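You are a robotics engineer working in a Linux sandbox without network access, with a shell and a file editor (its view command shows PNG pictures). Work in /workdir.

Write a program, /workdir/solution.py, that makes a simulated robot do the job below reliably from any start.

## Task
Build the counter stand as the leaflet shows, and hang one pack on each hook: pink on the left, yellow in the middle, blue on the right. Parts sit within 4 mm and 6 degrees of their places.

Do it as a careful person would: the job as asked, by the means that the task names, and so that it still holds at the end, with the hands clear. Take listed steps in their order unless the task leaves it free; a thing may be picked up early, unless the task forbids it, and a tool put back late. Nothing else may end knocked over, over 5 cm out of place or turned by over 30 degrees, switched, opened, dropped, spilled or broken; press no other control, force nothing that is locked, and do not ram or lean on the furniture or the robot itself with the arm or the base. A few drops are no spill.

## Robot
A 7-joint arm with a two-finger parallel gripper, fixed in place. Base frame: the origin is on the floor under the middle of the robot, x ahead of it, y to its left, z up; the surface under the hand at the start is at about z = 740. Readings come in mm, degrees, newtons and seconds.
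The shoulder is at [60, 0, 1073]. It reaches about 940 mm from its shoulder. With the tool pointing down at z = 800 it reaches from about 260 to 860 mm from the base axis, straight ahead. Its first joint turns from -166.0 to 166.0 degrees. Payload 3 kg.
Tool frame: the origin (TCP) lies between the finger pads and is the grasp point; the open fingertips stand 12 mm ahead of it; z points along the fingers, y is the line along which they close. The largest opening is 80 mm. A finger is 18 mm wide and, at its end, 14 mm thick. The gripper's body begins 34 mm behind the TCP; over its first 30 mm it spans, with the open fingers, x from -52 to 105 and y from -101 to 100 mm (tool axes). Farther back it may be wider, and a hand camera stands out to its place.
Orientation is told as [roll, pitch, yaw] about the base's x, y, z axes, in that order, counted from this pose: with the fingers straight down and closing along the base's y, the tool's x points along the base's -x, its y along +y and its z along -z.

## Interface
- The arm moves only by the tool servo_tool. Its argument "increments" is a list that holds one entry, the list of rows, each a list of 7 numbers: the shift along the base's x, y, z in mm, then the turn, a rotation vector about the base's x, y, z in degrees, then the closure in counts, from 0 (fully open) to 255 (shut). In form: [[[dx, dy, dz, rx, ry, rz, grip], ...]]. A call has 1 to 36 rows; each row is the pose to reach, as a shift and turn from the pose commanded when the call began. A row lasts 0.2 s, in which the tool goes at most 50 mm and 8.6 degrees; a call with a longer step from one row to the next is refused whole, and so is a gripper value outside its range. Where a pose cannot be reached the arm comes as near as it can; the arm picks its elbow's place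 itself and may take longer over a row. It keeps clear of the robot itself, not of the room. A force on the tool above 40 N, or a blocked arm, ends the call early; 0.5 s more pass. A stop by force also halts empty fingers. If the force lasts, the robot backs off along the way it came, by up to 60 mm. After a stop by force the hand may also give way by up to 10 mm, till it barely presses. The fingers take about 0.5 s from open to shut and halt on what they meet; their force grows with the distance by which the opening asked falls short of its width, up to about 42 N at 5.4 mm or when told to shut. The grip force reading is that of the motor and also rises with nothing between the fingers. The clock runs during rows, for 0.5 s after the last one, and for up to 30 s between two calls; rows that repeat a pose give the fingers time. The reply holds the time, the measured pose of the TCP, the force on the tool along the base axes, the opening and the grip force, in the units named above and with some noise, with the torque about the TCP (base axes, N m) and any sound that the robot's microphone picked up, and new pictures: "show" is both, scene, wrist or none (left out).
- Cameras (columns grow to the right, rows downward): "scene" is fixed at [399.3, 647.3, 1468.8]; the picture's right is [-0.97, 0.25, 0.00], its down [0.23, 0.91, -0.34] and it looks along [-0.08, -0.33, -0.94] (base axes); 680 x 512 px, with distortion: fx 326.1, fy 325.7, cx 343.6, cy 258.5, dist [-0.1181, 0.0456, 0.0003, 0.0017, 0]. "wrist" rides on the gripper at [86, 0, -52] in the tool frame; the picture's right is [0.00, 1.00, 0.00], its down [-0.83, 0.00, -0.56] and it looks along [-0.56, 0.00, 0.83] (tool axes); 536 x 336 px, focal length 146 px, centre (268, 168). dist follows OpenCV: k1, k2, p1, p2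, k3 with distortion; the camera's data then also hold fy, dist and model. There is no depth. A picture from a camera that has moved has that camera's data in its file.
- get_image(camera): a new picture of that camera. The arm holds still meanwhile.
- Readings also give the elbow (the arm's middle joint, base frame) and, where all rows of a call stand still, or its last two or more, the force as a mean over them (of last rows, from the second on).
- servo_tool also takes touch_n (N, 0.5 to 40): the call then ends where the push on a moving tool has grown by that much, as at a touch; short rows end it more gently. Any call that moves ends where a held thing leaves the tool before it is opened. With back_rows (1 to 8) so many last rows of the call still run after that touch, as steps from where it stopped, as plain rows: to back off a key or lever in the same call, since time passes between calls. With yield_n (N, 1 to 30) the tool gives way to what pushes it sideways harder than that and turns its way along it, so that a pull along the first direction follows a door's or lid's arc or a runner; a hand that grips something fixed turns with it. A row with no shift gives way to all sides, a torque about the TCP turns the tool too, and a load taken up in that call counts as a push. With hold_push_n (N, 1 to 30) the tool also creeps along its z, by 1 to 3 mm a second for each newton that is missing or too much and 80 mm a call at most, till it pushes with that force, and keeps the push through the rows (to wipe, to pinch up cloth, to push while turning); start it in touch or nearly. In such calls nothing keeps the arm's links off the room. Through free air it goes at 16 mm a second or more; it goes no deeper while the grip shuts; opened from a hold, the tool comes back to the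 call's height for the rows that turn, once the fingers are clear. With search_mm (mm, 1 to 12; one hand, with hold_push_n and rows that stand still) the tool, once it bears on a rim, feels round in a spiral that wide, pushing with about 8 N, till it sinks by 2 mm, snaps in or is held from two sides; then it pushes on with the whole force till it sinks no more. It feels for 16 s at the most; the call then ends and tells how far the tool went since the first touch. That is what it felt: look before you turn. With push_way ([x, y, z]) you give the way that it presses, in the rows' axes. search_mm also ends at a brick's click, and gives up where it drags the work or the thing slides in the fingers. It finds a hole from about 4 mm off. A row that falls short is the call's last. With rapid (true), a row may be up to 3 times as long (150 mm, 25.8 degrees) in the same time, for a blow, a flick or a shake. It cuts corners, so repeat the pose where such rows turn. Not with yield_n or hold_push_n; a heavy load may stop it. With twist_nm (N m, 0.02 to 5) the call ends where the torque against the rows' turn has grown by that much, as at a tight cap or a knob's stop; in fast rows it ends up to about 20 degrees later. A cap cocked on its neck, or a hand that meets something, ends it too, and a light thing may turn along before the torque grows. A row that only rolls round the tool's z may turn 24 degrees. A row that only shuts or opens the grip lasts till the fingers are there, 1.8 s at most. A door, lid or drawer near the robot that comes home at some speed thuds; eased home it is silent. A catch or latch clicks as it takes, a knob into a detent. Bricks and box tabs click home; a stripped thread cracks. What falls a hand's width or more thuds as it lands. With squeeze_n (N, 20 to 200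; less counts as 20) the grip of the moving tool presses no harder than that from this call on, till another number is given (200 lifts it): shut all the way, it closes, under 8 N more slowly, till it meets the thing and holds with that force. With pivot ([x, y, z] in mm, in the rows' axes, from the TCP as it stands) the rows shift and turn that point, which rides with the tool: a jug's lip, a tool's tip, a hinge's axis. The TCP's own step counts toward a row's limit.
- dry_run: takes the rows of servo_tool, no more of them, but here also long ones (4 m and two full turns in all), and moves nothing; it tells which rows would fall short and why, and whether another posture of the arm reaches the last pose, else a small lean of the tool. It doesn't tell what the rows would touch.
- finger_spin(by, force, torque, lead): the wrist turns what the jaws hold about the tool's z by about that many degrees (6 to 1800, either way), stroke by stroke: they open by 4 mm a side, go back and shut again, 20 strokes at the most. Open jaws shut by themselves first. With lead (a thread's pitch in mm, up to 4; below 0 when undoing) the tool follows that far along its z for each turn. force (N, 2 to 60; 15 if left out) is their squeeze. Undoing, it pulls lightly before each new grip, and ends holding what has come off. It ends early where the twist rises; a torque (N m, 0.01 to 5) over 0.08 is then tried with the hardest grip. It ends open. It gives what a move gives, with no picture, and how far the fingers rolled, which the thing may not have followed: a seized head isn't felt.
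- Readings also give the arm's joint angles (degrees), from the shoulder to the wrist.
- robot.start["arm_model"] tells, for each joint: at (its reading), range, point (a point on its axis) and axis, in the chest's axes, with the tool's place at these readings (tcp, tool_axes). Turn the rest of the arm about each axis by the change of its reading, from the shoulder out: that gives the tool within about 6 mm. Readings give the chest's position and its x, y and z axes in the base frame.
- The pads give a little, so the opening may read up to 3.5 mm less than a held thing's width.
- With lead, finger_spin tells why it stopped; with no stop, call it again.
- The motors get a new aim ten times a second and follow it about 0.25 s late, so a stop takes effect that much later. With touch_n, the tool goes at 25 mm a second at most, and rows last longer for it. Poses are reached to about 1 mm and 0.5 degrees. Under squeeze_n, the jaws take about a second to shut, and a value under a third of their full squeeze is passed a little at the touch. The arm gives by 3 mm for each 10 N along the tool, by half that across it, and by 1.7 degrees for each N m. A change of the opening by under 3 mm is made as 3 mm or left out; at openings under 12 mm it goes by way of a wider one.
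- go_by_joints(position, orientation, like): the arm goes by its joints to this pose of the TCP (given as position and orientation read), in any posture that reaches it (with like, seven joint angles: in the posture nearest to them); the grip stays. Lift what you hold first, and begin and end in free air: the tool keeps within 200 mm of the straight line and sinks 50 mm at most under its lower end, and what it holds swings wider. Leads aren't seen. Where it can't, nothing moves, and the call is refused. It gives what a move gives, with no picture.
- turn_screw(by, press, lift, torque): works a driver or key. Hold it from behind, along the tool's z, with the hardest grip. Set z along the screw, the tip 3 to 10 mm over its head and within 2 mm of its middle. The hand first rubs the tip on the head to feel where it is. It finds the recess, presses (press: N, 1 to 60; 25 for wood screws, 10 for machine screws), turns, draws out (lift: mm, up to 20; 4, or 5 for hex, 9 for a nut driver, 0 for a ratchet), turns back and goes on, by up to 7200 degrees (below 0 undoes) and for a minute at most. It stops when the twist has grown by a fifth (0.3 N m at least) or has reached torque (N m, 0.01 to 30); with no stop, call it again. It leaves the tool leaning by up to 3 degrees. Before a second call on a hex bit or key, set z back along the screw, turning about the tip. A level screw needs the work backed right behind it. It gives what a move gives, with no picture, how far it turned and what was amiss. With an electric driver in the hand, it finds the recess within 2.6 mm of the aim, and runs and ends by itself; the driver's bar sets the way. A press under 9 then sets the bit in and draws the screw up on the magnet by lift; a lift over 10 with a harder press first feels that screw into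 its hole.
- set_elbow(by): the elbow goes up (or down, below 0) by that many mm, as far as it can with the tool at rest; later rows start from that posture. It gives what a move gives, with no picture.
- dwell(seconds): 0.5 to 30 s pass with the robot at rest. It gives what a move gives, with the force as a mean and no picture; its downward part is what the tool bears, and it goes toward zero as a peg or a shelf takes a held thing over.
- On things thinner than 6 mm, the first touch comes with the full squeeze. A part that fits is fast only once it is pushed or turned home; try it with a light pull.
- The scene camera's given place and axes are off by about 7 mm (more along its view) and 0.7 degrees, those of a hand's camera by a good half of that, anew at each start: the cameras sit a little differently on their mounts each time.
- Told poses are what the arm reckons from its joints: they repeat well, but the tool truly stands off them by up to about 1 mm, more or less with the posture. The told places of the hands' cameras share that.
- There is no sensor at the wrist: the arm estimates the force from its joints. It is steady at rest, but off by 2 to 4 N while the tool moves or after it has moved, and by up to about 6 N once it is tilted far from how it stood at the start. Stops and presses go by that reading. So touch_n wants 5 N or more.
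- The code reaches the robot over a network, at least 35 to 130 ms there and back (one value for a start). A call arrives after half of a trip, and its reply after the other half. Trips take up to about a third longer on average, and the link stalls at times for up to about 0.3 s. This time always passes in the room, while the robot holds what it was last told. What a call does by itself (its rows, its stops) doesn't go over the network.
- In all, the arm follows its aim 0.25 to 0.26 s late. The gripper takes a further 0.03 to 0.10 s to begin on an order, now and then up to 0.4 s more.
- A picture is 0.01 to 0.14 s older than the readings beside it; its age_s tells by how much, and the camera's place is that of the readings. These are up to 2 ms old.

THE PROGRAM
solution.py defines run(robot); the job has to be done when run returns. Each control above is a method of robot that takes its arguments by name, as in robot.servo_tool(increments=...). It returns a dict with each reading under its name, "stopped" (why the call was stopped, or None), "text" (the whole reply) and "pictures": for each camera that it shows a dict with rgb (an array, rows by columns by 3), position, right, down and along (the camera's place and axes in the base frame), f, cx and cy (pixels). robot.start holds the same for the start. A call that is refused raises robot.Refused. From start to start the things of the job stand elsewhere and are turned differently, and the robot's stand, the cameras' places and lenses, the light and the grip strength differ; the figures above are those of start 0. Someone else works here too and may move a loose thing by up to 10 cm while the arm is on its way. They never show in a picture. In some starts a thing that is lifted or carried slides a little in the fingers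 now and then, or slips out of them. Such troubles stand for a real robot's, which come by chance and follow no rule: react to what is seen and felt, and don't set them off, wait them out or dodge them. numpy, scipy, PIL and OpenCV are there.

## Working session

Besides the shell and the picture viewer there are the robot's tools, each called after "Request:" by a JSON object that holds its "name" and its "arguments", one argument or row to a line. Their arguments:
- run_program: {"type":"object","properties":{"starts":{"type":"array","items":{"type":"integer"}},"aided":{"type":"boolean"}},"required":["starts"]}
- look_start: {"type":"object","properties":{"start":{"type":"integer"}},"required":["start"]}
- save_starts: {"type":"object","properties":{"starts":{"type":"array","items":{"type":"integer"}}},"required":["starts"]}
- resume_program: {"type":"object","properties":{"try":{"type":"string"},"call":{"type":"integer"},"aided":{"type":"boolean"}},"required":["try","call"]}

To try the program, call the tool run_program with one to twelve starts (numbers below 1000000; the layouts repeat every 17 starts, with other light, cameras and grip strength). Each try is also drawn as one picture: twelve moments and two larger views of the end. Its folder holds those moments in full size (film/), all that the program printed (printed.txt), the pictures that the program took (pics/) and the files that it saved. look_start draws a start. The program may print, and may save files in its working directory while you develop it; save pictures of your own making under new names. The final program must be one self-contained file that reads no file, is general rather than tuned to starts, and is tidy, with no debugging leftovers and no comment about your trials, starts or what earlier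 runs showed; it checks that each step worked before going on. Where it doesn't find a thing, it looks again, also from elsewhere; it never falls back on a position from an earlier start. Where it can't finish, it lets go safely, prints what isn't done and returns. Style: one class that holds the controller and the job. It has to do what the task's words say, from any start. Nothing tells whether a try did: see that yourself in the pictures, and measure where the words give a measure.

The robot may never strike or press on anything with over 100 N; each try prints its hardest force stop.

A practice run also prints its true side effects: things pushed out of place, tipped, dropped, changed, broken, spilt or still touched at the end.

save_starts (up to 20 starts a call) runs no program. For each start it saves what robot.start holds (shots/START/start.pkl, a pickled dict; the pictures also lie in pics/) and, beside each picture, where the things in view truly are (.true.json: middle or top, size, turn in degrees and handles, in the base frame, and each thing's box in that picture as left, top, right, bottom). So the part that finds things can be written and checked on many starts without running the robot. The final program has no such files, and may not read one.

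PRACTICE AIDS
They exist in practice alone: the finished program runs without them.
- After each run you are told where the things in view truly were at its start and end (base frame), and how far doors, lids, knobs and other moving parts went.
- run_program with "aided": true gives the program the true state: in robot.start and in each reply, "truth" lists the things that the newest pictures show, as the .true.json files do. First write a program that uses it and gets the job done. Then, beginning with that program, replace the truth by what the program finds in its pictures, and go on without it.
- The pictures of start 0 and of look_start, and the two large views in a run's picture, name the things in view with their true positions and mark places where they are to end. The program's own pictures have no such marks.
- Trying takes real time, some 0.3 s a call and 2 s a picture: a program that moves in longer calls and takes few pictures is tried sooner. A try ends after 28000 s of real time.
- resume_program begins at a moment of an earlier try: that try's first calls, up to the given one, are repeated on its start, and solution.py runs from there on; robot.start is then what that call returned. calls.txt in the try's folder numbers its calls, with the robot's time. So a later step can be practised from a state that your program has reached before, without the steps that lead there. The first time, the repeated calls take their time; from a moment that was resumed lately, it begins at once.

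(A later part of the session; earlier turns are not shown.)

```bash
cd /workdir/dev; sed -n 1,75p ../runs/032_start339/log.txt | cut -c1-330; grep -c 'stopped in row' ../runs/03[012]*/log.txt | head -30; grep -h 'met something' ../runs/0[23]*/log.txt | sort | uniq -c; grep -l 'met something' ../runs/0[23]*/log.txt
```

```text
  #1 photo
  #2 photo
  #3 6s move [-149.8  390.6  345.1    0.1    0.2   -0.1] F [-3.1, 0.6, 0.3] op 80.2 q3 11 q4 115 q6 64
  #4 photo
  #5 9s move [-130.9  129.3  345.3    0.    -0.2   40.3] F [-1.9, 1.3, 1.4] op 80.2 q3 -8 q4 132 q6 62
  #6 photo
  #7 12s move [-149.5 -109.5  345.1   -0.2   -0.1  -40.3] F [-2.4, -0.5, -0.5] op 80.2 q3 -15 q4 131 q6 62
  #8 photo
  #9 15s move [-169.9 -330.3  345.     0.2    0.3    0.1] F [-1.2, 1.3, 0.6] op 80.2 q3 -29 q4 111 q6 65
  #10 photo
  #11 20s move [-60.3  40.2 119.9  -0.1  -0.4  79.9] F [-1.0, 1.6, 1.2] op 80.2 q3 -10 q4 130 q6 32
  #12 photo
  #13 23s move [-10.   -0.1 150.3   0.1 -19.9  30.1] F [-1.9, 1.0, 2.1] op 80.2 q3 -8 q4 127 q6 22
  #14 photo
  #15 25s move [-90.    0.4 129.8  -0.3  22.3   0. ] F [0.0, -1.3, 1.5] op 80.2 q3 -23 q4 117 q6 63
  #16 26s set_elbow [-89.9   0.3 129.9  -0.3  22.3   0. ] F [0.0, -1.2, 1.5] op 80.2 q3 -23 q4 117 q6 63 out of reach, approached as far as the arm can: row 1
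  #17 photo
  #18 30s move [-59.3 -20.7 120.2   0.3  -0.  -80. ] F [-0.9, -0.1, 2.2] op 80.2 q3 -34 q4 128 q6 35
  #19 31s set_elbow [-60.1 -20.9 120.2   0.3  -0.1 -80. ] F [0.9, 0.3, 0.2] op 80.2 q3 -23 q4 128 q6 33 out of reach, approached as far as the arm can: row 1
  #20 photo
  #21 34s move [-190.1 -229.7  220.1   -0.   -10.   -25. ] F [-2.9, 1.0, -0.1] op 80.2 q3 -36 q4 143 q6 30
  #22 photo
  #23 37s move [-189.2 -409.8  219.5   -0.   -10.2   14.9] F [-3.2, 0.9, 1.3] op 80.2 q3 -34 q4 112 q6 49
  #24 38s set_elbow [-189.2 -410.   219.6   -0.1  -10.2   14.9] F [-1.3, 2.1, -1.8] op 80.2 q3 -14 q4 113 q6 46 out of reach, approached as far as the arm can: row 1
  #25 photo
SURVEY frame [523.7 383.7 740.6   0.   -0.   45.1] eye [-2.7  0.3  1.7 -0.2 -0.3  0.1]
    leaflet 0.70 [198.4 323.6   2.9  -1.3  30.   -1.6] 
    header 0.57 [-74.4 386.8   6.7  -0.1   1.4 -90.1] 
    strip 0.86 [-79.6 349.1   8.8   0.1   5.7  94.1] 
    bar 0.85 [-78.3 268.8   6.7   0.1   0.  -89.1] 
    bar 0.77 [  0.  203.2  -0.9   0.1   0.3 -87.3] 
    upright 0.68 [  65.3 -250.7    7.9    0.1   -0.1   -1. ] 
    upright 0.67 [  65.4 -329.9    7.5    0.2   -0.1    2.3] 
    pink 0.79 [-130.3 -400.5    8.    -0.1   -0.2    0. ] 
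    pink 0.77 [-188.6 -319.8    8.3    0.1   -0.3    0.2] 
    yellow 0.75 [-188.7 -400.3    8.    -0.    -0.2    0.3] 
    yellow 0.68 [-131.3 -240.4    8.1   -0.1   -0.     0.3] 
    blue 0.72 [-130.9 -320.3    8.3    0.    -0.2    0.2] 
    blue 0.67 [-189.4 -239.8    8.3   -0.     0.1    0.1] 
    hook 0.75 [ -10.3 -225.4   39.4   -0.1   -2.     0.1] 
    hook 0.72 [ -10.4 -265.5   39.5   -0.1   -2.     0. ] 
    hook 0.71 [ -10.7 -345.5   39.4   -0.2   -2.     0.4] 
    hook 0.70 [ -10.4 -305.8   39.4   -0.1   -2.    -0.1] 
    hook 0.68 [ -10.3 -385.7   39.1   -0.    -2.     0.4] 
    hook 0.66 [ -10.8 -425.7   39.3    0.    -2.     0.4] 
TAKE bar [  0.  203.2  -0.9   0.1   0.3 -87.3] tool [ 22.  204.1  23.6   0.3  -0.1   2.7] w 8.0 roll 0 cost 5.3  
  #26 73s move [ 21.4 203.9  75.8   0.5   0.1   2.7] F [0.2, 2.9, 0.2] op 24.3 q3 6 q4 107 q6 37
  #27 photo
    fit bar 0.93 [  0.  204.1  -1.    0.1   2.2 -87.3] moved [ 0.   0.9 -0.1  1.9  0.1  0. ] 
  #28 74s feel [ 21.6 202.8  63.2   1.9  -0.2   2.8] F [-0.7, 1.0, 1.7] op 24.3 q3 7 q4 107 q6 35
  #29 78s feel [ 23.  203.8  29.4   2.3   0.2   2.7] F [-1.6, 1.0, 2.1] op 24.3 q3 7 q4 105 q6 33 stopped in row 15: the force on the tool changed by as much as was asked; the commanded pose now lies on the row's line, as far along as the tool got
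  #30 81s feel [ 23.2 202.1  81.2   2.2   0.2   2.7] F [-1.1, 1.5, 0.8] op 24.3 q3 8 q4 107 q6 37
DOUBT bar [  0.  204.1  -1.    0.1   2.2 -87.3]
MISHAP the fingers met something on their way to the bar
LOCATE bar from call 31
  #31 84s move [-97.5 203.7 226.6  -0.2 -19.9   0.1] F [-1.6, 1.4, -1.6] op 24.3 q3 6 q4 144 q6 19
  #32 photo
  #33 87s move [ 64.8 204.1 238.8   0.3  19.7   0.1] F [-2.5, 0.5, 0.6] op 24.3 q3 9 q4 66 q6 90
  #34 photo
  #35 92s move [ 47.8 119.7 227.2   0.2 -20.  119.9] F [-0.2, 2.4, 2.4] op 24.3 q3 32 q4 92 q6 68
  #36 94s set_elbow [ 48.4 119.8 227.2   0.1 -20.  119.9] F [-2.6, 0.8, 1.0] op 24.3 q3 18 q4 92 q6 68 out of reach, approached as far as the arm can: row 1
  #37 photo
    search bar 3 0.90 [0, 204, -1, 0, 2, -87]  0.29 [-49, 216, 107, 88, -53, 4] 
  #38 100s move [ 31.2 202.4 145.9  -0.1 -19.8 179.9] F [-1.5, 0.3, 1.6] op 24.3 q3 23 q4 83 q6 76
  #39 101s set_elbow [ 31.3 203.  145.9  -0.2 -19.8 179.9] F [-1.7, -0.4, 1.2] op 24.3 q3 9 q4 84 q6 75 out of reach, approached as far as the arm can: row 1
  #40 photo
  #41 104s move [ -0.5 172.3 146.7   0.  -20.2  90.2] F [-3.0, 2.3, 1.1] op 24.3 q3 4 q4 115 q6 42
  #42 photo
  #43 109s move [ 18.8 204.7 148.7  -0.1   0.1  -0.2] F [-1.9, 0.3, 0.0] op 24.3 q3 -22 q4 108 q6 46
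  #44 110s set_elbow [ 18.8 204.7 148.8  -0.1   0.1  -0.1] F [-1.8, 0.3, -0.1] op 24.3 q3 -22 q4 108 q6 46 out of reach, approached as far as the arm can: row 1
  #45 photo
  #46 112s move [-15.2 230.4 146.1  -0.  -20.1 -59.9] F [-1.0, -2.3, -2.2] op 24.3 q3 -45 q4 117 q6 36
  #47 114s set_elbow [-15.  230.  146.3  -0.  -20.2 -59.9] F [-0.6, -0.9, -2.4] op 24.3 q3 -30 q4 117 q6 37 out of reach, approached as far as the arm can: row 1
  #48 photo
    search bar 4 0.98 [0, 203, -1, 0, 0, -87] 
../runs/030_start290/log.txt:10
../runs/030_start292/log.txt:12
../runs/030_start294/log.txt:11
../runs/030_start295/log.txt:10
../runs/030_start297/log.txt:11
../runs/030_start300/log.txt:16
../runs/030_start303/log.txt:10
../runs/030_start305/log.txt:18
../runs/031_start308/log.txt:10
../runs/031_start310/log.txt:8
../runs/031_start313/log.txt:11
../runs/031_start315/log.txt:12
../runs/031_start316/log.txt:8
../runs/031_start318/log.txt:10
../runs/031_start319/log.txt:15
../runs/031_start320/log.txt:11
../runs/032_start323/log.txt:11
../runs/032_start325/log.txt:12
../runs/032_start328/log.txt:15
../runs/032_start329/log.txt:9
../runs/032_start334/log.txt:19
../runs/032_start335/log.txt:9
../runs/032_start338/log.txt:4
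../runs/032_start339/log.txt:20
      8 MISHAP the fingers met something on their way to the bar
      1 MISHAP the fingers met something on their way to the hook
../runs/020_start16/log.txt
../runs/022_start16/log.txt
../runs/025_start220/log.txt
../runs/030_start305/log.txt
../runs/032_start339/log.txt
```

```bash
cd /workdir/dev; ls ../runs/032_start339 ../runs/032_start339/pics | head -40; for r in 020_start16 022_start16 025_start220 030_start305; do echo == $r; grep -n 'MISHAP the fingers met' -B9 ../runs/$r/log.txt | cut -c1-170 | grep -v photo; done
```

```text
../runs/032_start339:
calls.txt
film
film.png
log.txt
pics
printed.txt
solution.py
states.pkl
tape.pkl

../runs/032_start339/pics:
000_scene.json
000_scene.png
000_wrist.json
000_wrist.png
001_scene.json
001_scene.png
002_wrist.json
002_wrist.png
005_wrist.json
005_wrist.png
007_wrist.json
007_wrist.png
010_wrist.json
010_wrist.png
012_wrist.json
012_wrist.png
015_wrist.json
015_wrist.png
017_wrist.json
017_wrist.png
021_wrist.json
021_wrist.png
025_wrist.json
025_wrist.png
027_wrist.json
027_wrist.png
031_wrist.json
031_wrist.png
== 020_start16
44-    hook 0.63 [ -10.6 -384.8   39.    -0.    -2.     0.5] 
45-TAKE bar [  0.2 203.2  -0.9   0.1   0.5 -87.3] tool [ 22.2 204.   23.6   0.5  -0.1   2.7] w 8.0 roll 0 cost 6.5  
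46-  #25 72s move [ 22.  204.3  75.    0.3  -0.    2.7] F [-0.4, 1.3, 0.8] op 24.0 q3 2 q4 107 q6 37
48-    fit bar 0.96 [  0.2 203.9  -1.   -0.    2.2 -87.3] moved [-0.1  0.7 -0.1  1.7  0.1  0.1] | truth-est [ 0.1 -0.9 -0.3] tilt 0
49-  #27 74s feel [ 22.8 201.9  64.5   2.3  -0.    2.6] F [0.2, 0.5, 0.8] op 24.0 q3 4 q4 107 q6 36
50-  #28 78s feel [ 21.8 204.3  27.9   2.3  -0.    2.6] F [-0.4, -0.3, 0.9] op 24.0 q3 4 q4 106 q6 32 stopped in row 15: the force on the tool changed by as much as was a
51-  #29 81s feel [ 21.6 202.3  79.8   2.3  -0.    2.6] F [0.1, 0.2, -0.4] op 24.0 q3 4 q4 108 q6 37
52-DOUBT bar [  0.2 203.9  -1.   -0.    2.2 -87.3]
53:MISHAP the fingers met something on their way to the bar
== 022_start16
44-    hook 0.62 [ -10.1 -425.1   39.1   -0.    -2.     0.1] 
45-TAKE bar [  0.  203.3  -1.1   0.    0.5 -87.3] tool [ 22.  204.1  23.5   0.5  12.    2.8] w 8.0 roll 0 cost 6.7  
46-  #25 76s move [ 33.2 204.2  74.3   0.6  12.2   3.1] F [0.0, -0.2, 0.6] op 24.0 q3 2 q4 92 q6 57
48-    fit bar 0.90 [  0.1 204.1  -1.2  -0.    2.6 -87.3] moved [ 0.   0.9 -0.2  2.   0.1  0. ] | truth-est [ 0.2 -1.   0.3] tilt 0
49-  #27 78s feel [ 30.1 202.8  62.4   2.7  12.    3. ] F [-0.3, 0.6, 0.9] op 24.0 q3 3 q4 94 q6 55
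50-  #28 82s feel [ 23.9 203.6  30.    2.7  12.    3.5] F [0.7, -1.2, 2.0] op 24.0 q3 2 q4 94 q6 51 stopped in row 14: the force on the tool changed by as much as was ask
51-  #29 85s feel [ 34.5 201.8  80.6   2.7  12.    3.2] F [0.7, 0.0, -0.5] op 24.0 q3 2 q4 93 q6 57
52-DOUBT bar [  0.1 204.1  -1.2  -0.    2.6 -87.3]
53:MISHAP the fingers met something on their way to the bar
== 025_start220
45-    hook 0.60 [ -10.3 -425.2   39.1   -0.2   -2.     0.1] 
46-TAKE bar [  0.1 203.3  -0.8   0.1   0.5 -87.3] tool [ 22.1 204.1  23.7   0.5  -0.1   2.7] w 8.0 roll 0 cost 5.2  
47-  #26 75s move [ 21.7 203.8  75.4   0.6  -0.1   2.7] F [1.7, 0.6, 0.9] op 23.8 q3 3 q4 107 q6 37
49-    fit bar 0.95 [  0.1 203.9  -0.6  -0.1  -2.8  92.7] moved [-0.1  0.6  0.2  2.3  0.1  0. ] 
50-  #28 77s feel [ 22.4 201.8  64.1   3.    0.1   2.7] F [1.0, 0.1, 1.2] op 23.8 q3 4 q4 107 q6 35
51-  #29 80s feel [ 21.6 203.7  28.3   2.7  -0.3   2.8] F [1.7, -1.1, 1.9] op 23.8 q3 4 q4 106 q6 32 stopped in row 15: the force on the tool changed by as much as was as
52-  #30 83s feel [ 21.8 201.3  80.2   2.7  -0.3   2.7] F [1.4, -0.1, -0.6] op 23.8 q3 4 q4 108 q6 36
53-DOUBT bar [  0.1 203.9  -0.6  -0.1  -2.8  92.7]
54:MISHAP the fingers met something on their way to the bar
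== 030_start305
44-    hook 0.60 [ -10.4 -425.    38.9   -0.2   -1.9   -0. ] 
45-TAKE bar [ -0.5 203.    0.5  -0.8   0.1 -87.4] tool [ 21.8 204.   24.6   0.1   0.8   2.6] w 8.0 roll 0 cost 5.4  
46-  #25 64s move [ 22.6 204.6  77.    0.2   0.9   2.7] F [-1.9, 0.6, 1.4] op 23.9 q3 6 q4 106 q6 39
48-    fit bar 0.94 [  0.  204.1  -1.    0.1  -3.   92.7] moved [ 0.5  1.1 -1.4  3.  -0.6  0.1] 
49-  #27 66s feel [ 21.9 201.2  63.7   3.    0.1   2.7] F [-0.2, 0.4, 3.2] op 23.9 q3 8 q4 107 q6 35
50-  #28 69s feel [ 22.1 203.6  27.9   3.    0.1   2.7] F [-0.6, -0.5, 1.8] op 23.8 q3 8 q4 106 q6 32 stopped in row 15: the force on the tool changed by as much as was a
51-  #29 72s feel [ 22.6 201.2  79.8   3.    0.1   2.7] F [-1.7, 0.0, -0.1] op 23.9 q3 9 q4 108 q6 37
52-DOUBT bar [  0.  204.1  -1.    0.1  -3.   92.7]
53:MISHAP the fingers met something on their way to the bar
```

```bash
cd /workdir/dev; sed -n 1,200p ../runs/032_start339/log.txt | grep -n 'TAKE\|MISHAP\|feel\|FOUND\|grip\|set' | cut -c1-170 | head -60; ls ../runs/032_start339/pics | sed -n 20,60p | tr '\n' ' '
```

```text
16:  #16 26s set_elbow [-89.9   0.3 129.9  -0.3  22.3   0. ] F [0.0, -1.2, 1.5] op 80.2 q3 -23 q4 117 q6 63 out of reach, approached as far as the arm can: row 1
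19:  #19 31s set_elbow [-60.1 -20.9 120.2   0.3  -0.1 -80. ] F [0.9, 0.3, 0.2] op 80.2 q3 -23 q4 128 q6 33 out of reach, approached as far as the arm can: row 1
24:  #24 38s set_elbow [-189.2 -410.   219.6   -0.1  -10.2   14.9] F [-1.3, 2.1, -1.8] op 80.2 q3 -14 q4 113 q6 46 out of reach, approached as far as the arm can: row 1
46:TAKE bar [  0.  203.2  -0.9   0.1   0.3 -87.3] tool [ 22.  204.1  23.6   0.3  -0.1   2.7] w 8.0 roll 0 cost 5.3  
50:  #28 74s feel [ 21.6 202.8  63.2   1.9  -0.2   2.8] F [-0.7, 1.0, 1.7] op 24.3 q3 7 q4 107 q6 35
51:  #29 78s feel [ 23.  203.8  29.4   2.3   0.2   2.7] F [-1.6, 1.0, 2.1] op 24.3 q3 7 q4 105 q6 33 stopped in row 15: the force on the tool changed by as much as was as
52:  #30 81s feel [ 23.2 202.1  81.2   2.2   0.2   2.7] F [-1.1, 1.5, 0.8] op 24.3 q3 8 q4 107 q6 37
54:MISHAP the fingers met something on their way to the bar
61:  #36 94s set_elbow [ 48.4 119.8 227.2   0.1 -20.  119.9] F [-2.6, 0.8, 1.0] op 24.3 q3 18 q4 92 q6 68 out of reach, approached as far as the arm can: row 1
65:  #39 101s set_elbow [ 31.3 203.  145.9  -0.2 -19.8 179.9] F [-1.7, -0.4, 1.2] op 24.3 q3 9 q4 84 q6 75 out of reach, approached as far as the arm can: row 1
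70:  #44 110s set_elbow [ 18.8 204.7 148.8  -0.1   0.1  -0.1] F [-1.8, 0.3, -0.1] op 24.3 q3 -22 q4 108 q6 46 out of reach, approached as far as the arm can: row 1
73:  #47 114s set_elbow [-15.  230.  146.3  -0.  -20.2 -59.9] F [-0.6, -0.9, -2.4] op 24.3 q3 -30 q4 117 q6 37 out of reach, approached as far as the arm can: row 1
76:FOUND bar 0.98 [  0.4 203.4  -1.2   0.1   0.4 -87.3]
80:  #52 124s set_elbow [-129.4  130.2  344.8    0.2    0.1   39.9] F [-0.2, 1.5, 0.5] op 24.3 q3 -36 q4 131 q6 63 out of reach, approached as far as the arm can: row 1
83:  #55 129s set_elbow [-150.  -110.2  344.7   -0.2    0.2  -39.9] F [-1.2, 3.0, 1.1] op 24.3 q3 -20 q4 130 q6 62 out of reach, approached as far as the arm can: row 1
93:TAKE upright [  65.3 -250.7    7.9    0.1   -0.1   -1. ] tool [  65.  -250.9  271.9    0.1  -25.1   -1.1] w 20.0 roll 0 cost 0.2  
95:  #66 147s set_elbow [  42.7 -250.5  318.6    0.3  -24.9   -1.3] F [-1.6, 1.9, -2.1] op 44.1 q3 -25 q4 101 q6 41 out of reach, approached as far as the arm can: row 1
98:  #68 148s feel [  47.5 -250.8  308.1   -0.   -25.2    0.3] F [-2.0, 1.3, -0.6] op 44.1 q3 -24 q4 100 q6 40
99:  #69 152s feel [  65.3 -250.5  271.8   -0.   -25.1   -0.2] F [-1.0, 1.6, -1.0] op 44.1 q3 -22 q4 98 q6 37
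101:  #71 156s feel [  64.9 -250.1  324.1   -0.   -25.2   -0.2] F [-0.5, 1.6, -3.3] op 19.8 q3 -23 q4 96 q6 43
106:  #74 162s feel [ -0.4 140.3 336.   -0.5 -25.   -0.1] F [-1.1, 0.4, -1.5] op 19.8 q3 -14 q4 127 q6 29
107:  #75 166s feel [  0.9 140.6 277.8  -0.3 -25.   -0.1] F [0.0, 1.2, 1.6] op 19.8 q3 -13 q4 130 q6 21 stopped in row 14: the force on the tool changed by as much as was
109:  #77 170s feel [-20.4 141.2 325.   -0.3 -25.   -0.2] F [-0.2, 0.9, -0.3] op 44.1 q3 -13 q4 131 q6 27
112:TAKE upright [  65.4 -329.9    7.5    0.2   -0.1    2.3] tool [  65.1 -330.6  271.5    0.2  -25.1    2.2] w 20.0 roll 0 cost 0.1  
114:  #80 176s set_elbow [  43.  -332.   317.7    0.2  -25.3    2.2] F [-0.1, 1.5, -1.5] op 44.1 q3 -10 q4 89 q6 46 out of reach, approached as far as the arm can: row 1
117:  #82 178s feel [  47.8 -330.9  308.2    0.2  -24.7    0.9] F [-2.4, 1.9, -1.1] op 44.1 q3 -10 q4 88 q6 45
118:  #83 181s feel [  64.6 -330.   271.9   -0.1  -25.1    1. ] F [-1.6, 1.0, -0.7] op 44.1 q3 -9 q4 87 q6 42
120:  #85 185s feel [  64.7 -330.1  324.1   -0.1  -25.1    1. ] F [-0.7, 2.4, -0.6] op 19.8 q3 -9 q4 84 q6 47
125:  #88 190s feel [  -0.9 -140.4  336.     0.1  -25.1   -0.2] F [-0.1, 0.2, -2.3] op 19.8 q3 -6 q4 120 q6 32
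126:  #89 193s feel [  -0.5 -139.6  277.7   -0.2  -25.5   -0. ] F [-1.5, 1.6, 1.2] op 19.8 q3 -5 q4 124 q6 24 stopped in row 14: the force on the tool changed by as much 
128:  #91 198s feel [ -22.8 -139.2  324.8   -0.2  -25.5   -0. ] F [-0.5, 2.5, -2.0] op 44.1 q3 -5 q4 126 q6 30
131:TAKE strip [-79.6 349.1   8.8  -0.1  -5.7 -85.9] tool [-109.7  350.1   39.7   -5.7    0.1    4.1] w 3.0 roll -17 cost 15.1  
133:  #94 204s set_elbow [-108.4  339.1   90.4   11.2    0.1    4.1] F [-2.5, 0.7, 0.3] op 16.7 q3 18 q4 127 q6 25 out of reach, approached as far as the arm can: row 1
136:  #96 205s feel [-109.9  342.6   79.    11.2    0.2    4.1] F [-2.7, 1.2, 1.7] op 16.7 q3 17 q4 127 q6 23
137:  #97 209s feel [-108.9  350.4   39.8   11.2    0.1    4.1] F [-1.5, 1.8, 2.8] op 16.7 q3 16 q4 124 q6 20
139:  #99 213s feel [-108.9  350.4   91.9   11.2    0.2    4.1] F [-2.2, 1.8, 0.8] op 2.3 q3 18 q4 126 q6 25
144:  #102 222s feel [-98.5  29.4  85.9  -0.2   0.1 -90.3] F [-1.1, 0.8, 2.1] op 2.3 q3 -2 q4 137 q6 25
145:  #103 224s feel [-98.5  29.   45.8  -0.3   0.1 -89.8] F [-0.9, 0.7, 2.4] op 2.3 q3 -3 q4 136 q6 20 stopped in row 10: the force on the tool changed by as much as was
147:  #105 229s feel [-98.6  28.6  97.6  -0.2   0.1 -89.8] F [-1.2, -0.8, 1.3] op 14.4 q3 -4 q4 137 q6 27
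156:TAKE bar [  0.4 203.4  -1.2   0.1   0.4 -87.3] tool [ -67.   200.1   16.7   -0.4    0.1 -177.3] w 8.0 roll 0 cost 12.3  astray
161:  #114 247s feel [ -67.5  200.3   56.6    0.5    0.1 -177.4] F [-1.6, -0.6, 0.3] op 24.3 q3 -2 q4 126 q6 26
162:  #115 251s feel [ -66.   200.4   20.3    0.4    0.1 -177.4] F [-2.7, -1.3, 3.2] op 24.3 q3 -2 q4 124 q6 22 stopped in row 15: the force on the tool changed by as muc
163:  #116 254s feel [ -66.   201.2   72.4    0.5    0.1 -177.4] F [-1.0, 0.0, -1.0] op 24.3 q3 -2 q4 126 q6 28
165:MISHAP the fingers met something on their way to the bar
170:  #120 268s set_elbow [ 64.5 203.9 238.8  -0.3  19.8  -0.1] F [-1.4, 1.3, 0.9] op 24.3 q3 -22 q4 65 q6 92 out of reach, approached as far as the arm can: row 1
176:  #125 278s set_elbow [-15.  231.  145.2   0.3 -20.2 -60.2] F [-2.1, -1.6, -0.4] op 24.3 q3 -11 q4 116 q6 39 out of reach, approached as far as the arm can: row 1
184:  #133 296s set_elbow [ 30.7 203.7 145.    0.1 -20.2 179.9] F [-1.5, -0.3, 0.5] op 24.3 q3 24 q4 83 q6 76 out of reach, approached as far as the arm can: row 1
187:FOUND bar 0.96 [  0.3 203.1  -1.1  -0.2   1.   92.7]
200:  #147 325s set_elbow [-120.2   60.   359.5   -0.2  -22.   -59.8] F [-1.9, -1.0, -0.2] op 24.3 q3 20 q4 137 q6 53 out of reach, approached as far as the arm can: row 
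017_wrist.png 021_wrist.json 021_wrist.png 025_wrist.json 025_wrist.png 027_wrist.json 027_wrist.png 031_wrist.json 031_wrist.png 034_wrist.json 034_wrist.png 041_wrist.json 041_wrist.png 043_wrist.json 043_wrist.png 047_wrist.json 047_wrist.png 051_wrist.json 051_wrist.png 053_wrist.json 053_wrist.png 057_wrist.json 057_wrist.png 060_wrist.json 060_wrist.png 063_wrist.json 063_wrist.png 066_wrist.json 066_wrist.png 070_wrist.json 070_wrist.png 072_wrist.json 072_wrist.png 075_wrist.json 075_wrist.png 077_wrist.json 077_wrist.png 079_wrist.json 079_wrist.png 083_wrist.json 083_wrist.png 
```

```bash
cd /workdir/dev; ./py <<'E'
import cv2, numpy as np
d='/workdir/runs/032_start339/pics/'
import os
fs=sorted(f for f in os.listdir(d) if f.endswith('wrist.png'))
print(fs[:24])
ims=[cv2.imread(d+f) for f in fs[10:16]]
ims=[cv2.resize(i,None,fx=1.5,fy=1.5,interpolation=cv2.INTER_CUBIC) for i in ims]
cv2.imwrite('/workdir/v/l16.png',np.vstack([np.hstack(ims[0:2]),np.hstack(ims[2:4]),np.hstack(ims[4:6])]))
E
```

```text
['000_wrist.png', '002_wrist.png', '005_wrist.png', '007_wrist.png', '010_wrist.png', '012_wrist.png', '015_wrist.png', '017_wrist.png', '021_wrist.png', '025_wrist.png', '027_wrist.png', '031_wrist.png', '034_wrist.png', '041_wrist.png', '043_wrist.png', '047_wrist.png', '051_wrist.png', '053_wrist.png', '057_wrist.png', '060_wrist.png', '063_wrist.png', '066_wrist.png', '070_wrist.png', '072_wrist.png']
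```

View /workdir/v/l16.png

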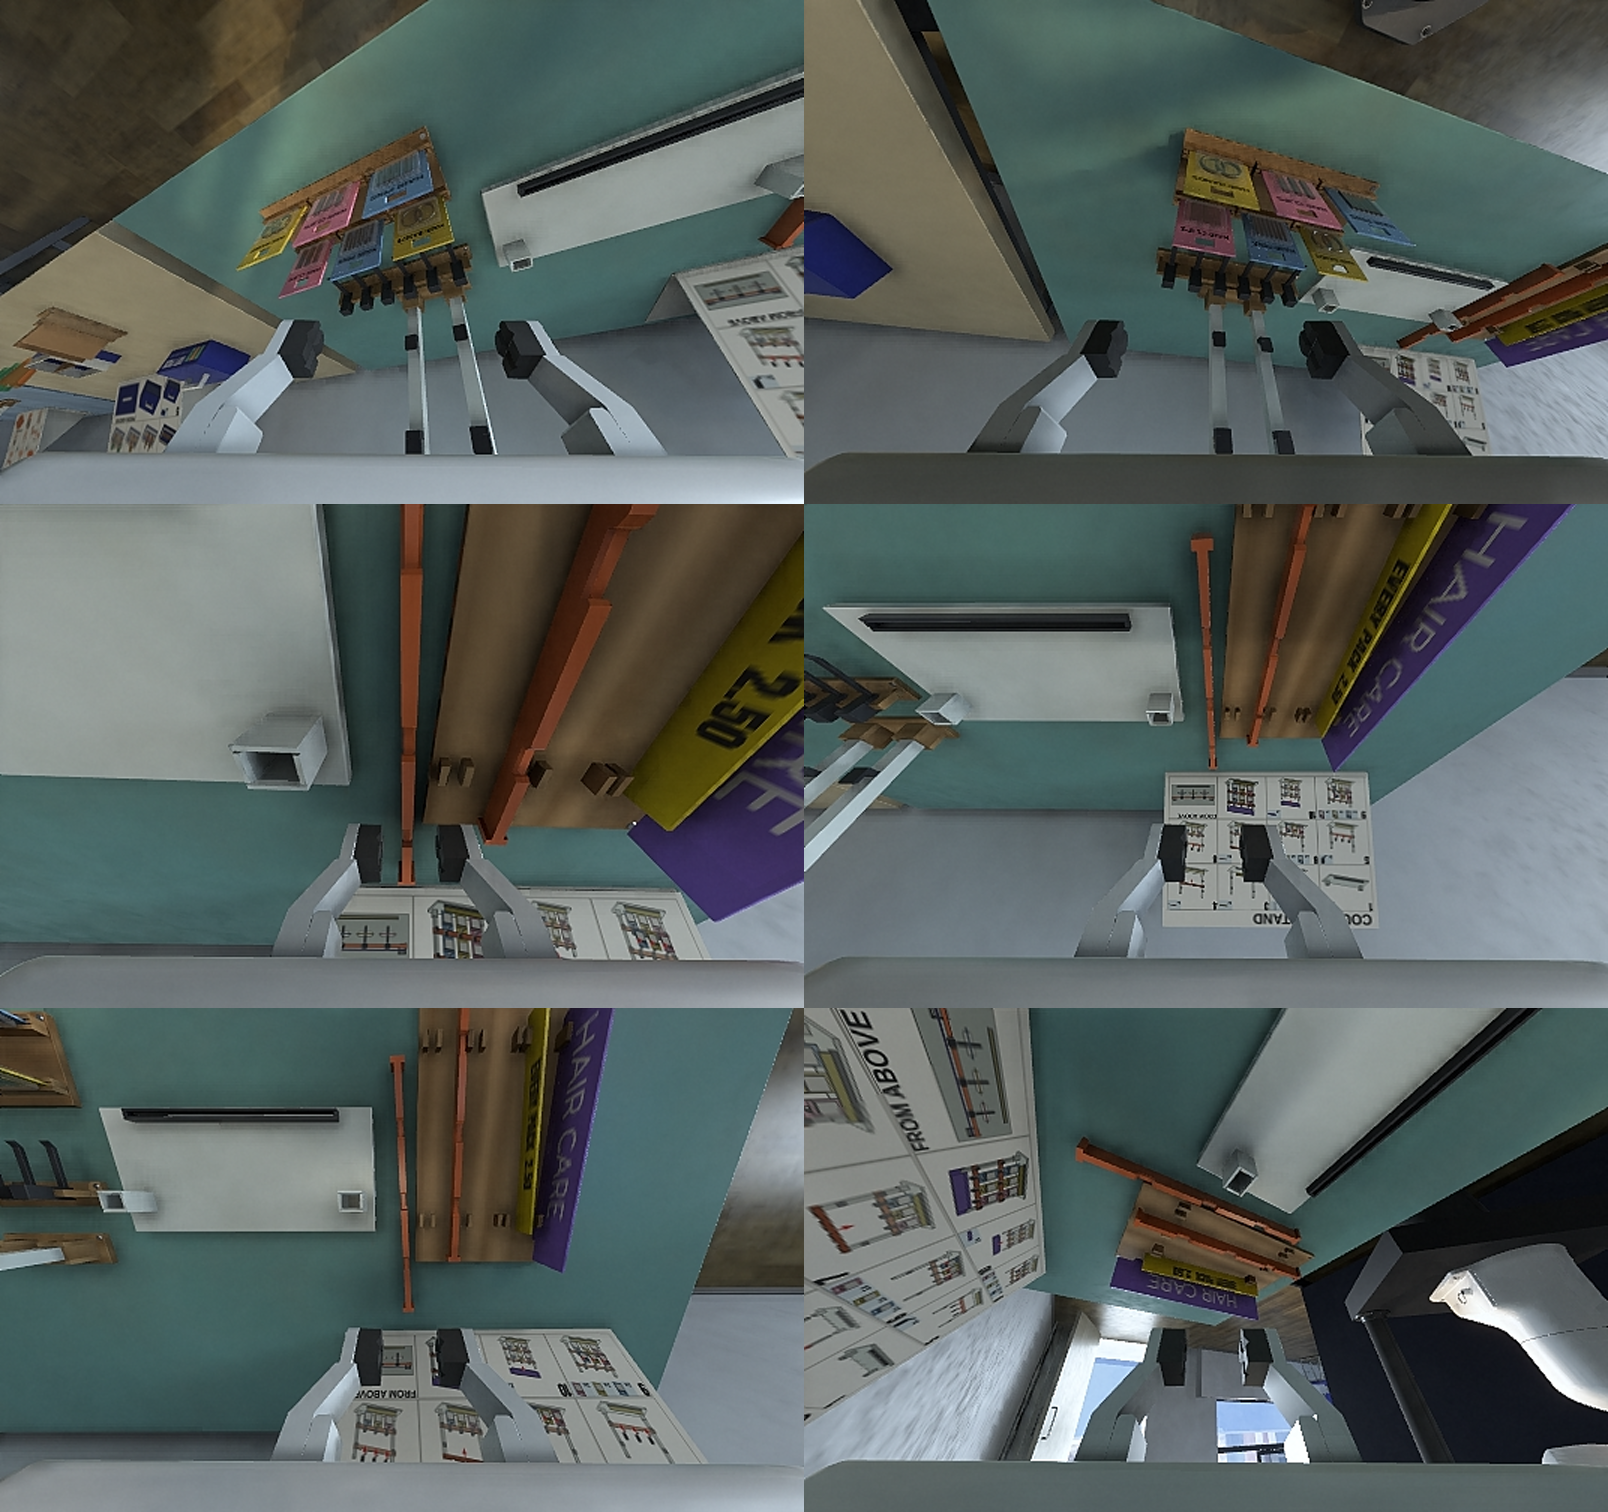

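```bash
cd /workdir/dev; grep -n 'CLUTTER\|PLATES\|rack\|snag' ../src/*.py | cut -c1-200
```

```text
../src/b2_robot.py:28:PLATES = 8.0
../src/b2_robot.py:29:CLUTTER = 42.0
../src/b3_handling.py:217:        self.things, self.snags, self.dragged, self.ways_in, self.places = [], [], [], [], self._places()
../src/c_vision.py:218:        heights = (points[:, 2] - CLUTTER * (on_map(self.room, points) == 0))[on_map(self.margin, points) > 0]
../src/d_motion.py:69:        floors = np.full(len(radii), max(floor, PLATES))
../src/d_motion.py:121:        return self._clearance(paths, self.reply["joint angles"], opening, CLUTTER, load=self.held)
../src/d_motion.py:168:        """Sends one call's rows, and keeps track of what is held."""
../src/e_job.py:10:        return self._clearance(goals[:, None], self._posture(goals), opening, CLUTTER)[:, 0] > 12
../src/e_job.py:202:        uneven = (bare[:, 0] != bare[:, 1]) & (grasps.sink > 0) & (tools[:, 2, 3] < CLUTTER)
../src/e_job.py:220:            for tool, width in self.snags:
../src/e_job.py:345:            blocked = ((rooms == 0) & (points[:, 2] < PLATES - 2)).sum(1)
../src/e_job.py:365:        strain = min([HOPELESS, *(move.strain + 4 * len(self.snags) for move in moves)])
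../src/e_job.py:366:        leaning = transform(thing.pose, thing.shape.corners)[:, 2].max() > CLUTTER + PLATES
../src/e_job.py:399:        self.snags.append((thing.pose @ rolled, grasp.width))
../src/e_job.py:404:            self.snags.pop()
../src/e_job.py:423:        tool, snags, self.snags = self.tool, self.snags, []
../src/e_job.py:425:            self.snags = snags
../src/e_job.py:563:            self.snags, self.grip = [], inv(way.usual[costs.argmin()].pose)
```

```bash
cd /workdir/dev; sed -n 1,364p ../src/e_job.py
```

```text
    # ------------------------------------------------------------------ looking

    def _photo(self, camera="wrist"):
        return self._view(self.robot.get_image(camera=camera), camera)

    def _roomy(self, goals):
        """Whether the hand can stand freely at each of these poses."""
        opening = max(self.opening, self.reply["opening"])
        return self._clearance(goals[:, None], self._posture(goals), opening, CLUTTER)[:, 0] > 12

    def _look_from(self, goals):
        """Takes a picture from each of the poses that the hand can get to."""
        return [self._photo() for goal in goals[self._roomy(goals)] if self._travel(goal)]

    def _overview(self):
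        return self._look_from(OVERVIEW if self.tool[1, 3] < 0 else OVERVIEW[::-1])

    def _look_at(self, point, distance, count):
        """Takes pictures of a point from well spread sides, from farther off where there is no room."""
        pitches, yaws, scales = lattice((-20, 0, 20), range(0, 360, 30), (1, 1.3, 1.7)).T
        turns = stations(*((*point, pitch, yaw) for pitch, yaw in zip(pitches, yaws)))
        goals = turns @ shifts(-self.mount[:3, 3] - np.outer(scales * distance, SIGHT))
        sights, eyes = goals[:, :3, :3] @ SIGHT, (goals @ self.mount)[:, :3, 3]
        covered = [any(hidden(np.array([point]) - 15 * sight, eye, other)[0] for other in self._others())
                   for sight, eye in zip(sights, eyes)]
        wrists = self._posture(goals)[:, 6]
        merits = np.where(self._roomy(goals), -scales - covered - np.abs(wrists) / 1000, -np.inf)
        chosen, novelty = [], np.ones(len(goals))
        for _ in range(count):
            chosen.append((merits + novelty + 0.1 * sights[:, 2]).argmax())
            novelty = np.minimum(novelty, norm(sights - sights[chosen[-1]], axis=1))
            merits[chosen[-1]] = -np.inf
        views = self._look_from(goals[sorted(chosen, key=lambda k: wrists[k] * -self.reply["joint angles"][6])])
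        among_packs = CHANNEL_X < point[0] < CRADLE_X and abs(point[1]) < POST_Y and 50 < point[2] < SLOT_FLOOR
        return views + self._look_from(FRONT_VIEWS) if among_packs else views

    def _rebase(self, base, views):
        """Makes the base's measured pose the origin of the stand's frame."""
        self.frame, base.pose = self.frame @ base.pose, np.eye(4)
        for view in views:
            self._aim(view)
            view.colours = None

    def _find_base(self):
        """Finds the base, calibrates the hand's camera on it, and gives the pictures taken for that."""
        self.frame, self.eye, self.hand_rim, self.things = pose(z=TABLE_HEIGHT), np.eye(4), 31, []
        if self.mishap:
            self._run([pose(rz=-np.copysign(25, self.tool[1, 3])) @ self.tool], 30)
        self.things = self._find_standing("base", [self._photo("scene"), self._photo()], ((150, 950), (-800, 800)))
        if not self.things or self.things[0].score < 0.3:
            raise RuntimeError("the base was not found")
        base, kind, spread = self.things[0], KINDS["base"], (10, 10, 1, 0.005, 0.005, 2)
        base.pose = pose(*base.pose[:2, 3], rz=heading(base.pose))
        self._rebase(base, [])
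        views = self._overview()
        if len(views) < 2:
            raise RuntimeError("the base is out of reach")
        white = self._shade(kind.marks[0][1], views)
        table = self._shade(BASE_RIM, views) / white
        self.white, self.table_tint = white / white[1], np.log(table / table[1])
        base.pose = self._climb(kind, base.pose, base.pose, (12, 12, 0, 0, 0, 2), views, self._layers(views, []))
        self._fit(base, views, base.pose, spread, (4, 3, 3, 2, 1.5, 1.5), calibrate=True)
        self.hand_rim = 7
        self._rebase(base, views)
        if self._match(base, views) < 0.3:
            raise RuntimeError("the base was not found")
        views += self._look_from(BASE_VIEWS)
        self._fit(base, views, base.pose, spread, (4, 3, 2, 1.5, 1.5, 1), calibrate=True)
        self._rebase(base, views)
        return views

    def _survey(self):
        """Finds the base, the parts that stand ready, and where the table is bare."""
        views = self._find_base() + self._look_from(STOCK_VIEWS)
        for name, count in COUNTS.items():
            while count:
                found = [thing for thing in self._find_standing(name, views, TABLE, count) if thing.score > FAIR_SCORE]
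                if not found:
                    break
                count -= len(found)
                self.things += found
                for thing in found:
                    thing.sure = max(thing.score, self._match(thing, views) - 0.1) > 0.47 or name not in HANDLING
        self.things += [new_thing("holder", thing.pose, body=HOLDERS[thing.name])
                        for thing in self._others() if thing.name in HOLDERS]
        cells = lattice(*(np.arange(low, high, MAP_CELL) for low, high in TABLE), 0)[:, None]
        shares = np.max([self._share("table", cells, [view], self._layers([view], [])) for view in views], 0)
        self._map_table(shares.reshape(self.room.shape) > 0.5)
        self._list_missing()
        self.mishap = None

    def _map_table(self, bare):
        """Notes for each spot how far the table is bare all round it, and how far off its edge is."""
        bare = np.pad(bare[1:-1, 1:-1].astype(np.uint8), 1)
        if bare.any():
            top = cv2.fillConvexPoly(bare.copy(), cv2.convexHull(cv2.findNonZero(bare)), 1)
            self.room, self.margin = (MAP_CELL * cv2.distanceTransform(area, cv2.DIST_L2, 3) for area in (bare, top))

    def _list_missing(self):
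        """Notes the parts that are still to be found."""
        for name in HANDLING:
            for _ in range(COUNTS[name] - sum(thing.name == name for thing in self.things)):
                self.things.append(new_thing(name, pose(*SEARCH_SPOTS[0], -POST_LENGTH)))
                self.things[-1].sure = False

    def _open(self):
        """The places, in their order, that are empty and could bear a part."""
        return (place for place in self.places if not place.thing and all(support.thing for support in place.supports))

    def _filled(self):
        """The places that hold a part, as do those that bear them."""
        return (place for place in self.places if all(each.thing for each in (place, *place.supports)))

    def _doubt(self, thing):
        """Marks a part as one that has to be found anew."""
        thing.sure = False
        for place in self.places:
            if place.thing is thing:
                place.thing = None

    def _measure(self, thing, views, spread, pivot=None, earlier=()):
        """Measures a part anew, doubts it if the views don't show it there, and tells whether they do."""
        before = thing.pose
        self._fit(thing, [*earlier, *views], middle_of(thing) if pivot is None else pivot, spread, (5, 3, 2, 1.5, 1.5))
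        thing.views = [*earlier, *views]
        if self._match(thing, views) < LEAST_MATCH:
            thing.pose = before
            self._doubt(thing)
        return thing.sure

    def _sightings(self, thing):
        """Seeks a part where it was last and then all over the table; yields what a close look finds."""
        last, tried = middle_of(thing)[:3, 3], []
        likely = [thing.origin, *(self._goal(place) for place in self._open() if place.name == thing.name)]
        spots = [(*spot, thing.shape.middle[2]) for spot in (last[:2], *SEARCH_SPOTS)]
        for spot in [last] * int(last[2] > spots[0][2] + 40) + spots:
            views = self._look_at(spot, 300 + thing.shape.size[2] / 4, 3)
            guesses = self._find_fallen(thing.name, views, thing.pose, likely)[:2]
            while guesses:
                guess = guesses.pop(0)
                middle = middle_of(guess)[:3, 3]
                if guess.score < 0.25 or any(norm(middle - point) < 20 for point in tried):
                    continue
                tried.append(middle)
                thing.pose = guess.pose
                views = self._look_at(middle, 150 + thing.shape.size.max() / 6, 4)
                for found in self._find_fallen(thing.name, views, guess.pose, likely)[:1]:
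                    if norm(middle_of(found)[:3, 3] - tried, axis=1).min() < 35:
                        yield found
                    elif found.score > FAIR_SCORE:
                        guesses.insert(0, found)

    def _locate(self, thing):
        """Replaces a doubted part by its first clear sighting, or else by the best one if that is fair."""
        best = None
        for found in self._sightings(thing):
            best = found if not best or found.score > best.score else best
            if best.score > CLEAR_SCORE:
                break
        self.things = [other for other in self.things if other is not thing]
        if best and best.score > FAIR_SCORE:
            best.astray = True
            self.things.append(best)

    def _take_stock(self):
        """Finds the parts in doubt, checks all others after a mishap, and sees which places are filled."""
        for thing in [thing for thing in self.things if not thing.sure]:
            self._locate(thing)
        if self.mishap:
            views = self._overview() + self._look_from(FRONT_VIEWS)
            for thing in self._others():
                if thing.name in HANDLING and self._match(thing, views) < LEAST_MATCH:
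                    self._doubt(thing)
            self.mishap = None
            return self._take_stock()
        for place in self._open():
            place.thing = next((thing for thing in self._loose(place.name) if self._sits(thing, place)), None)

    # ------------------------------------------------------------------ choosing a move

    def _loose(self, name=None):
        """The known parts, of one kind or of all, that are not in a place."""
        return [thing for thing in self._others() if thing.name in HANDLING and name in (None, thing.name)
                and not any(place.thing is thing for place in self.places)]

    def _efforts(self, thing, at, entry, grasps, roll=0):
        """What each grasp costs on a part at a pose (endless where there is no room), and the wrist's angle."""
        tools = at @ grasps.pose @ pose(rx=roll)
        costs, wrists = np.full(len(tools), np.inf), np.zeros(len(tools))
        able = (tools[:, 2, 2] < LEVEL) & (grasps.sink * roll == 0) & (grasps.firm | (at[2, 3] < CRADLE_FLOORS[0]))
        if able.any():
            steps = interpolate([*around(at, entry), at], 26, 7) @ inv(at)
            paths = np.concatenate([steps @ tools[able, None],
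                                    tools[able, None] @ interpolate([np.eye(4), BACK], 26, 7)[1:]], 1)
            joints = self._posture(paths[:, 0])
            gaps = self._clearance(paths, joints, opening_for(thing, grasps.width[able], roll), 0, thing).min(1)
            shut = self._clearance(paths[:, :len(steps)], joints, grasps.width[able], -6, thing)[:, -1]
            free = (gaps > -1) & (shut > np.minimum(gaps, 1.5) - 0.5)
            costs[able], wrists[able] = np.where(free, cramp(gaps), np.inf), joints[:, 6]
        bare = on_map(self.room, fingertips(tools, grasps.width)) > 0
        uneven = (bare[:, 0] != bare[:, 1]) & (grasps.sink > 0) & (tools[:, 2, 3] < CLUTTER)
        return costs + 14 * uneven, wrists

    def _can_shift(self, thing, start, shift):
        """Whether a part runs into nothing as it is shifted from a pose."""
        gaps = separation(thing, shifts(np.linspace((0, 0, 0), shift, 14)) @ start, self._others(thing))
        return gaps.min() > gaps[0] - 3.5

    def _takes(self, thing, grasps, wrists=0):
        """The ways to take a part as it lies, one for each grasp that has room."""
        if not self._can_shift(thing, thing.pose, LIFT[:3, 3]):
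            return []
        ways = list(itertools.product(HANDLING[thing.name].rolls, (0, 180) if thing.kind.two_faced else (0,)))
        costs = []
        for roll, flip in ways:
            at = thing.pose @ pose(rz=flip)
            efforts, angles = self._efforts(thing, at, [LIFT], grasps, roll)
            tools = at @ grasps.pose @ pose(rx=roll)
            for tool, width in self.snags:
                tips = norm(fingertips(tools, grasps.width)[:, None] - fingertips(tool, width)[:, None], axis=3)
                offs = np.c_[tips.min(2) / 26, (tools - tool)[:, :3, 2] * 2]
                efforts += 14 * np.exp(-(offs ** 2).sum(1))
            costs.append(efforts + grasps.cost + abs(roll) / 2.5 + np.abs(angles - wrists) / 200)
        return [Record(thing=thing, index=k, grasp=grasps[k], strain=cost, cost=cost, roll=ways[way][0],
                       flip=ways[way][1], stop=None, shift=None, frees=None)
                for k, (cost, way) in enumerate(zip(np.min(costs, 0), np.argmin(costs, 0))) if cost < np.inf]

    def _direct_move(self, thing, goal, usual=False):
        """The best move that brings a part straight into its place, or None."""
        grasps = HANDLING[thing.name].usual if usual else grasps_for(thing)
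        efforts, wrists = self._efforts(thing, goal, HANDLING[thing.name].entry[:-1], grasps)
        able = efforts < np.inf
        moves = self._takes(thing, grasps[able], wrists[able]) if able.any() else []
        for move in moves:
            move.cost += efforts[able][move.index]
        return min(moves, key=lambda move: move.cost, default=None)

    def _stops(self, thing, rests, avoid=None):
        """Poses in which a part can be set down on bare table or on an upright, with their costs."""
        spots = lattice(*(np.arange(low, high, 30) for low, high in TABLE), 0)
        taken = cKDTree(np.vstack([transform(other.pose, other.shape.points) for other in self._others(thing)]))
        stops = [(post.thing.pose @ pose(z=POST_LENGTH) @ perch, 6)
                 for post in self.places[:2] if post.thing for perch in HANDLING[thing.name].perches]
        for rest in spun(rests):
            poses = shifts(spots) @ rest
            points = transform(poses, thing.shape.points[::4])
            room = np.minimum(on_map(self.room, points), taken.query(points, distance_upper_bound=50)[0]).min(1)
            if avoid is not None:
                room = np.minimum(room, cKDTree(avoid).query(points)[0].min(1) - 110)
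            costs = norm(spots[:, :2] - PARKING, axis=1) / 60 + np.maximum(50 - room, 0) / 10
            stops += [(poses[k], costs[k]) for k in np.argsort(costs + 1000 * (room < 20))[:2] if room[k] >= 20]
        others = [other for other in self._others(thing) if other.name != "upright" or other.astray]
        return [(stop, cost) for stop, cost in stops
                if not any(overlap(Record(shape=thing.shape, pose=stop), other) for other in others)]

    def _stopover_move(self, thing, goal=None, avoid=None):
        """The best move that sets a part down so that it can go on to a goal, or just aside; or None."""
        way, grasps, best = HANDLING[thing.name], grasps_for(thing), None
        moves = sorted(self._takes(thing, grasps), key=lambda move: move.cost)[:60]
        if goal is None:
            onward, dead_end = np.where(way.grasps.pose[:, 2, 2] < -0.6, 60, np.inf), 200
            onward[:len(way.usual)] = 0
        else:
            onward, dead_end = self._efforts(thing, goal, way.entry[:-1], way.grasps)[0], np.inf
        onward += way.grasps.cost
        rests = [*way.rests, grounded(thing)] if thing.astray else way.rests
        for stop, cost in self._stops(thing, rests, avoid) if moves else ():
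            costs = self._efforts(thing, stop, SET_DOWN[:-1], grasps[[move.index for move in moves]])[0]
            costs += [move.cost + cost for move in moves]
            if costs.min() < (best.cost if best else np.inf):
                later = np.argsort(onward + 1000 * ((stop @ way.grasps.pose)[:, 2, 2] > LEVEL))[:80]
                costs += min(*self._efforts(thing, stop, [LIFT], way.grasps[later])[0] + onward[later], dead_end)
            if costs.min() < (best.cost if best else np.inf):
                best = Record(**{**vars(moves[costs.argmin()]), "cost": costs.min(), "stop": stop})
        return best

    def _clearing_move(self, thing, goal):
        """The move that sets aside a loose neighbour which keeps a part from its goal, or None."""
        points = np.vstack([transform(at, thing.shape.points) for at in (thing.pose, goal)])
        neighbours = [other for other in self._loose() if other is not thing and other.pose[2, 3] < POST_LENGTH]
        neighbours.sort(key=lambda other: cKDTree(points).query(transform(other.pose, other.shape.points))[0].min())
        things = self.things
        for count in range(1, min(len(neighbours), 4) + 1):
            self.things = [other for other in things if all(other is not gone for gone in neighbours[:count])]
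            freed = self._direct_move(thing, goal) or self._stopover_move(thing, goal)
            self.things = things
            for neighbour in neighbours[count - 1::-1] if freed else ():
                if move := self._stopover_move(neighbour, avoid=points):
                    move.frees = thing
                    return move
        return None

    def _drag_costs(self, thing, tools, shift):
        """What it costs to drag a part with the tool from each of these poses, and to draw the tool back."""
        slide = shifts(np.linspace((0, 0, 0), shift, 2 + int(norm(shift) / 20)))
        back = interpolate([np.eye(4), BACK], 26, 7)
        paths = np.concatenate([slide @ tools[:, None], slide[-1] @ tools[:, None] @ back], 1)
        gaps = self._clearance(paths, self._posture(tools), 0, -6, thing).min(1)
        return np.where(gaps > -1, cramp(gaps), np.inf)

    def _touches(self, spots, count, without=None):
        """The best poses in which the shut fingertips come down to any of these spots, with their costs."""
        tools = (shifts(spots)[:, None] @ PRESSES).reshape(-1, 4, 4)
        paths = tools[:, None] @ interpolate([BACK, np.eye(4)], 26, 7)
        gaps = self._clearance(paths, self._posture(paths[:, 0]), 0, -6, without).min(1)
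        costs = np.where(gaps > 0, cramp(gaps) / 2 + 8 * (1 + tools[:, 2, 2]), np.inf)
        best = np.argsort(costs + 5 * self.random.random(len(costs)))[:min(count, np.isfinite(costs).sum())]
        return tools[best], costs[best]

    def _drag_starts(self, thing):
        """Yields each way to drag a part with the tool's poses for it: from behind the part, or pressing on it."""
        points, centre = (transform(thing.pose, own) for own in (thing.shape.points, thing.shape.balance[None]))
        low, centre = max(points[:, 2].min(), 0), centre[0]
        bulky = centre[2] - low > 3.5
        tops = np.array([top_over(thing, spot) for spot in HANDLING[thing.name].spots])
        presses, efforts = self._touches(tops, 16, thing)
        efforts += norm(presses[:, :2, 3] - centre[:2], axis=1) / 40 + 14 * bulky
        for way in DRAG_WAYS:
            yield way, presses, efforts, None
            if bulky:
                in_line = np.abs(np.cross(points - centre, way)[:, 2]) < 15
                rear = ((points[in_line] - centre) @ way).min()
                for height in {low + 3.5, max(low + 3.5, centre[2] - 5)}:
                    spots = np.r_[centre[:2], height] + np.outer(rear - np.array((14, 21)), way)
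                    yield way, *self._touches(spots, 8), 7

    def _drag_move(self, thing):
        """The best move that drags a part to where it is easier to take, or None."""
        grasps, middle, moves, ends = grasps_for(thing), middle_of(thing)[:3, 3], [], {}
        points = transform(thing.pose, thing.shape.points)
        for (way, tools, efforts, run_up), length in itertools.product(self._drag_starts(thing), DRAG_LENGTHS):
            shift = way * length
            margin = on_map(self.margin, middle + shift)
            if not len(tools) or margin < 55 or not self._can_shift(thing, thing.pose, shift):
                continue
            costs = efforts + self._drag_costs(thing, tools, shift + way * (run_up or 0)) / 2
            if costs.min() == np.inf:
                continue
            if tuple(shift) not in ends:
                end = pose(*shift) @ thing.pose
                strain = (self._efforts(thing, end, [LIFT], grasps)[0] + grasps.cost).min()
                ends[tuple(shift)] = min(strain, HOPELESS) if self._can_shift(thing, end, LIFT[:3, 3]) else HOPELESS
            rooms = on_map(self.room, points + np.linspace((0, 0, 0), shift, 8)[:, None])
            blocked = ((rooms == 0) & (points[:, 2] < PLATES - 2)).sum(1)
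            repeats = sum(np.exp(-(norm(middle + shift - aim) / 40) ** 2) for aim in self.dragged)
            strain = ends[tuple(shift)]
            cost = (costs.min() + length / (40 if strain < HOPELESS else -20) - np.minimum(rooms[-1], 50).mean() / 6
                    + 15 * repeats + 2 * min(blocked.max() - blocked[0], 5))
            moves.append(Record(thing=thing, tool=tools[costs.argmin()], shift=shift, run_up=run_up, strain=strain,
                                cost=cost))
        return min(moves, key=lambda move: move.cost + move.strain, default=None)

    def _easy_move(self, thing, goal):
        """The move that brings a part on; one that lies awkwardly is dragged first, if that promises to help."""
        moves = [self._direct_move(thing, goal)]
        if not moves[0] or moves[0].strain > STRAINED:
            moves.append(self._stopover_move(thing, goal))
        fallen = thing.astray and thing.pose[2, 3] < CRADLE_FLOORS[0]
        if fallen and not any(moves):
            if on_map(self.room, transform(thing.pose, thing.shape.points)).min() >= MAP_CELL:
                return None
            moves.append(self._stopover_move(thing))
        moves = [move for move in moves if move]
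```

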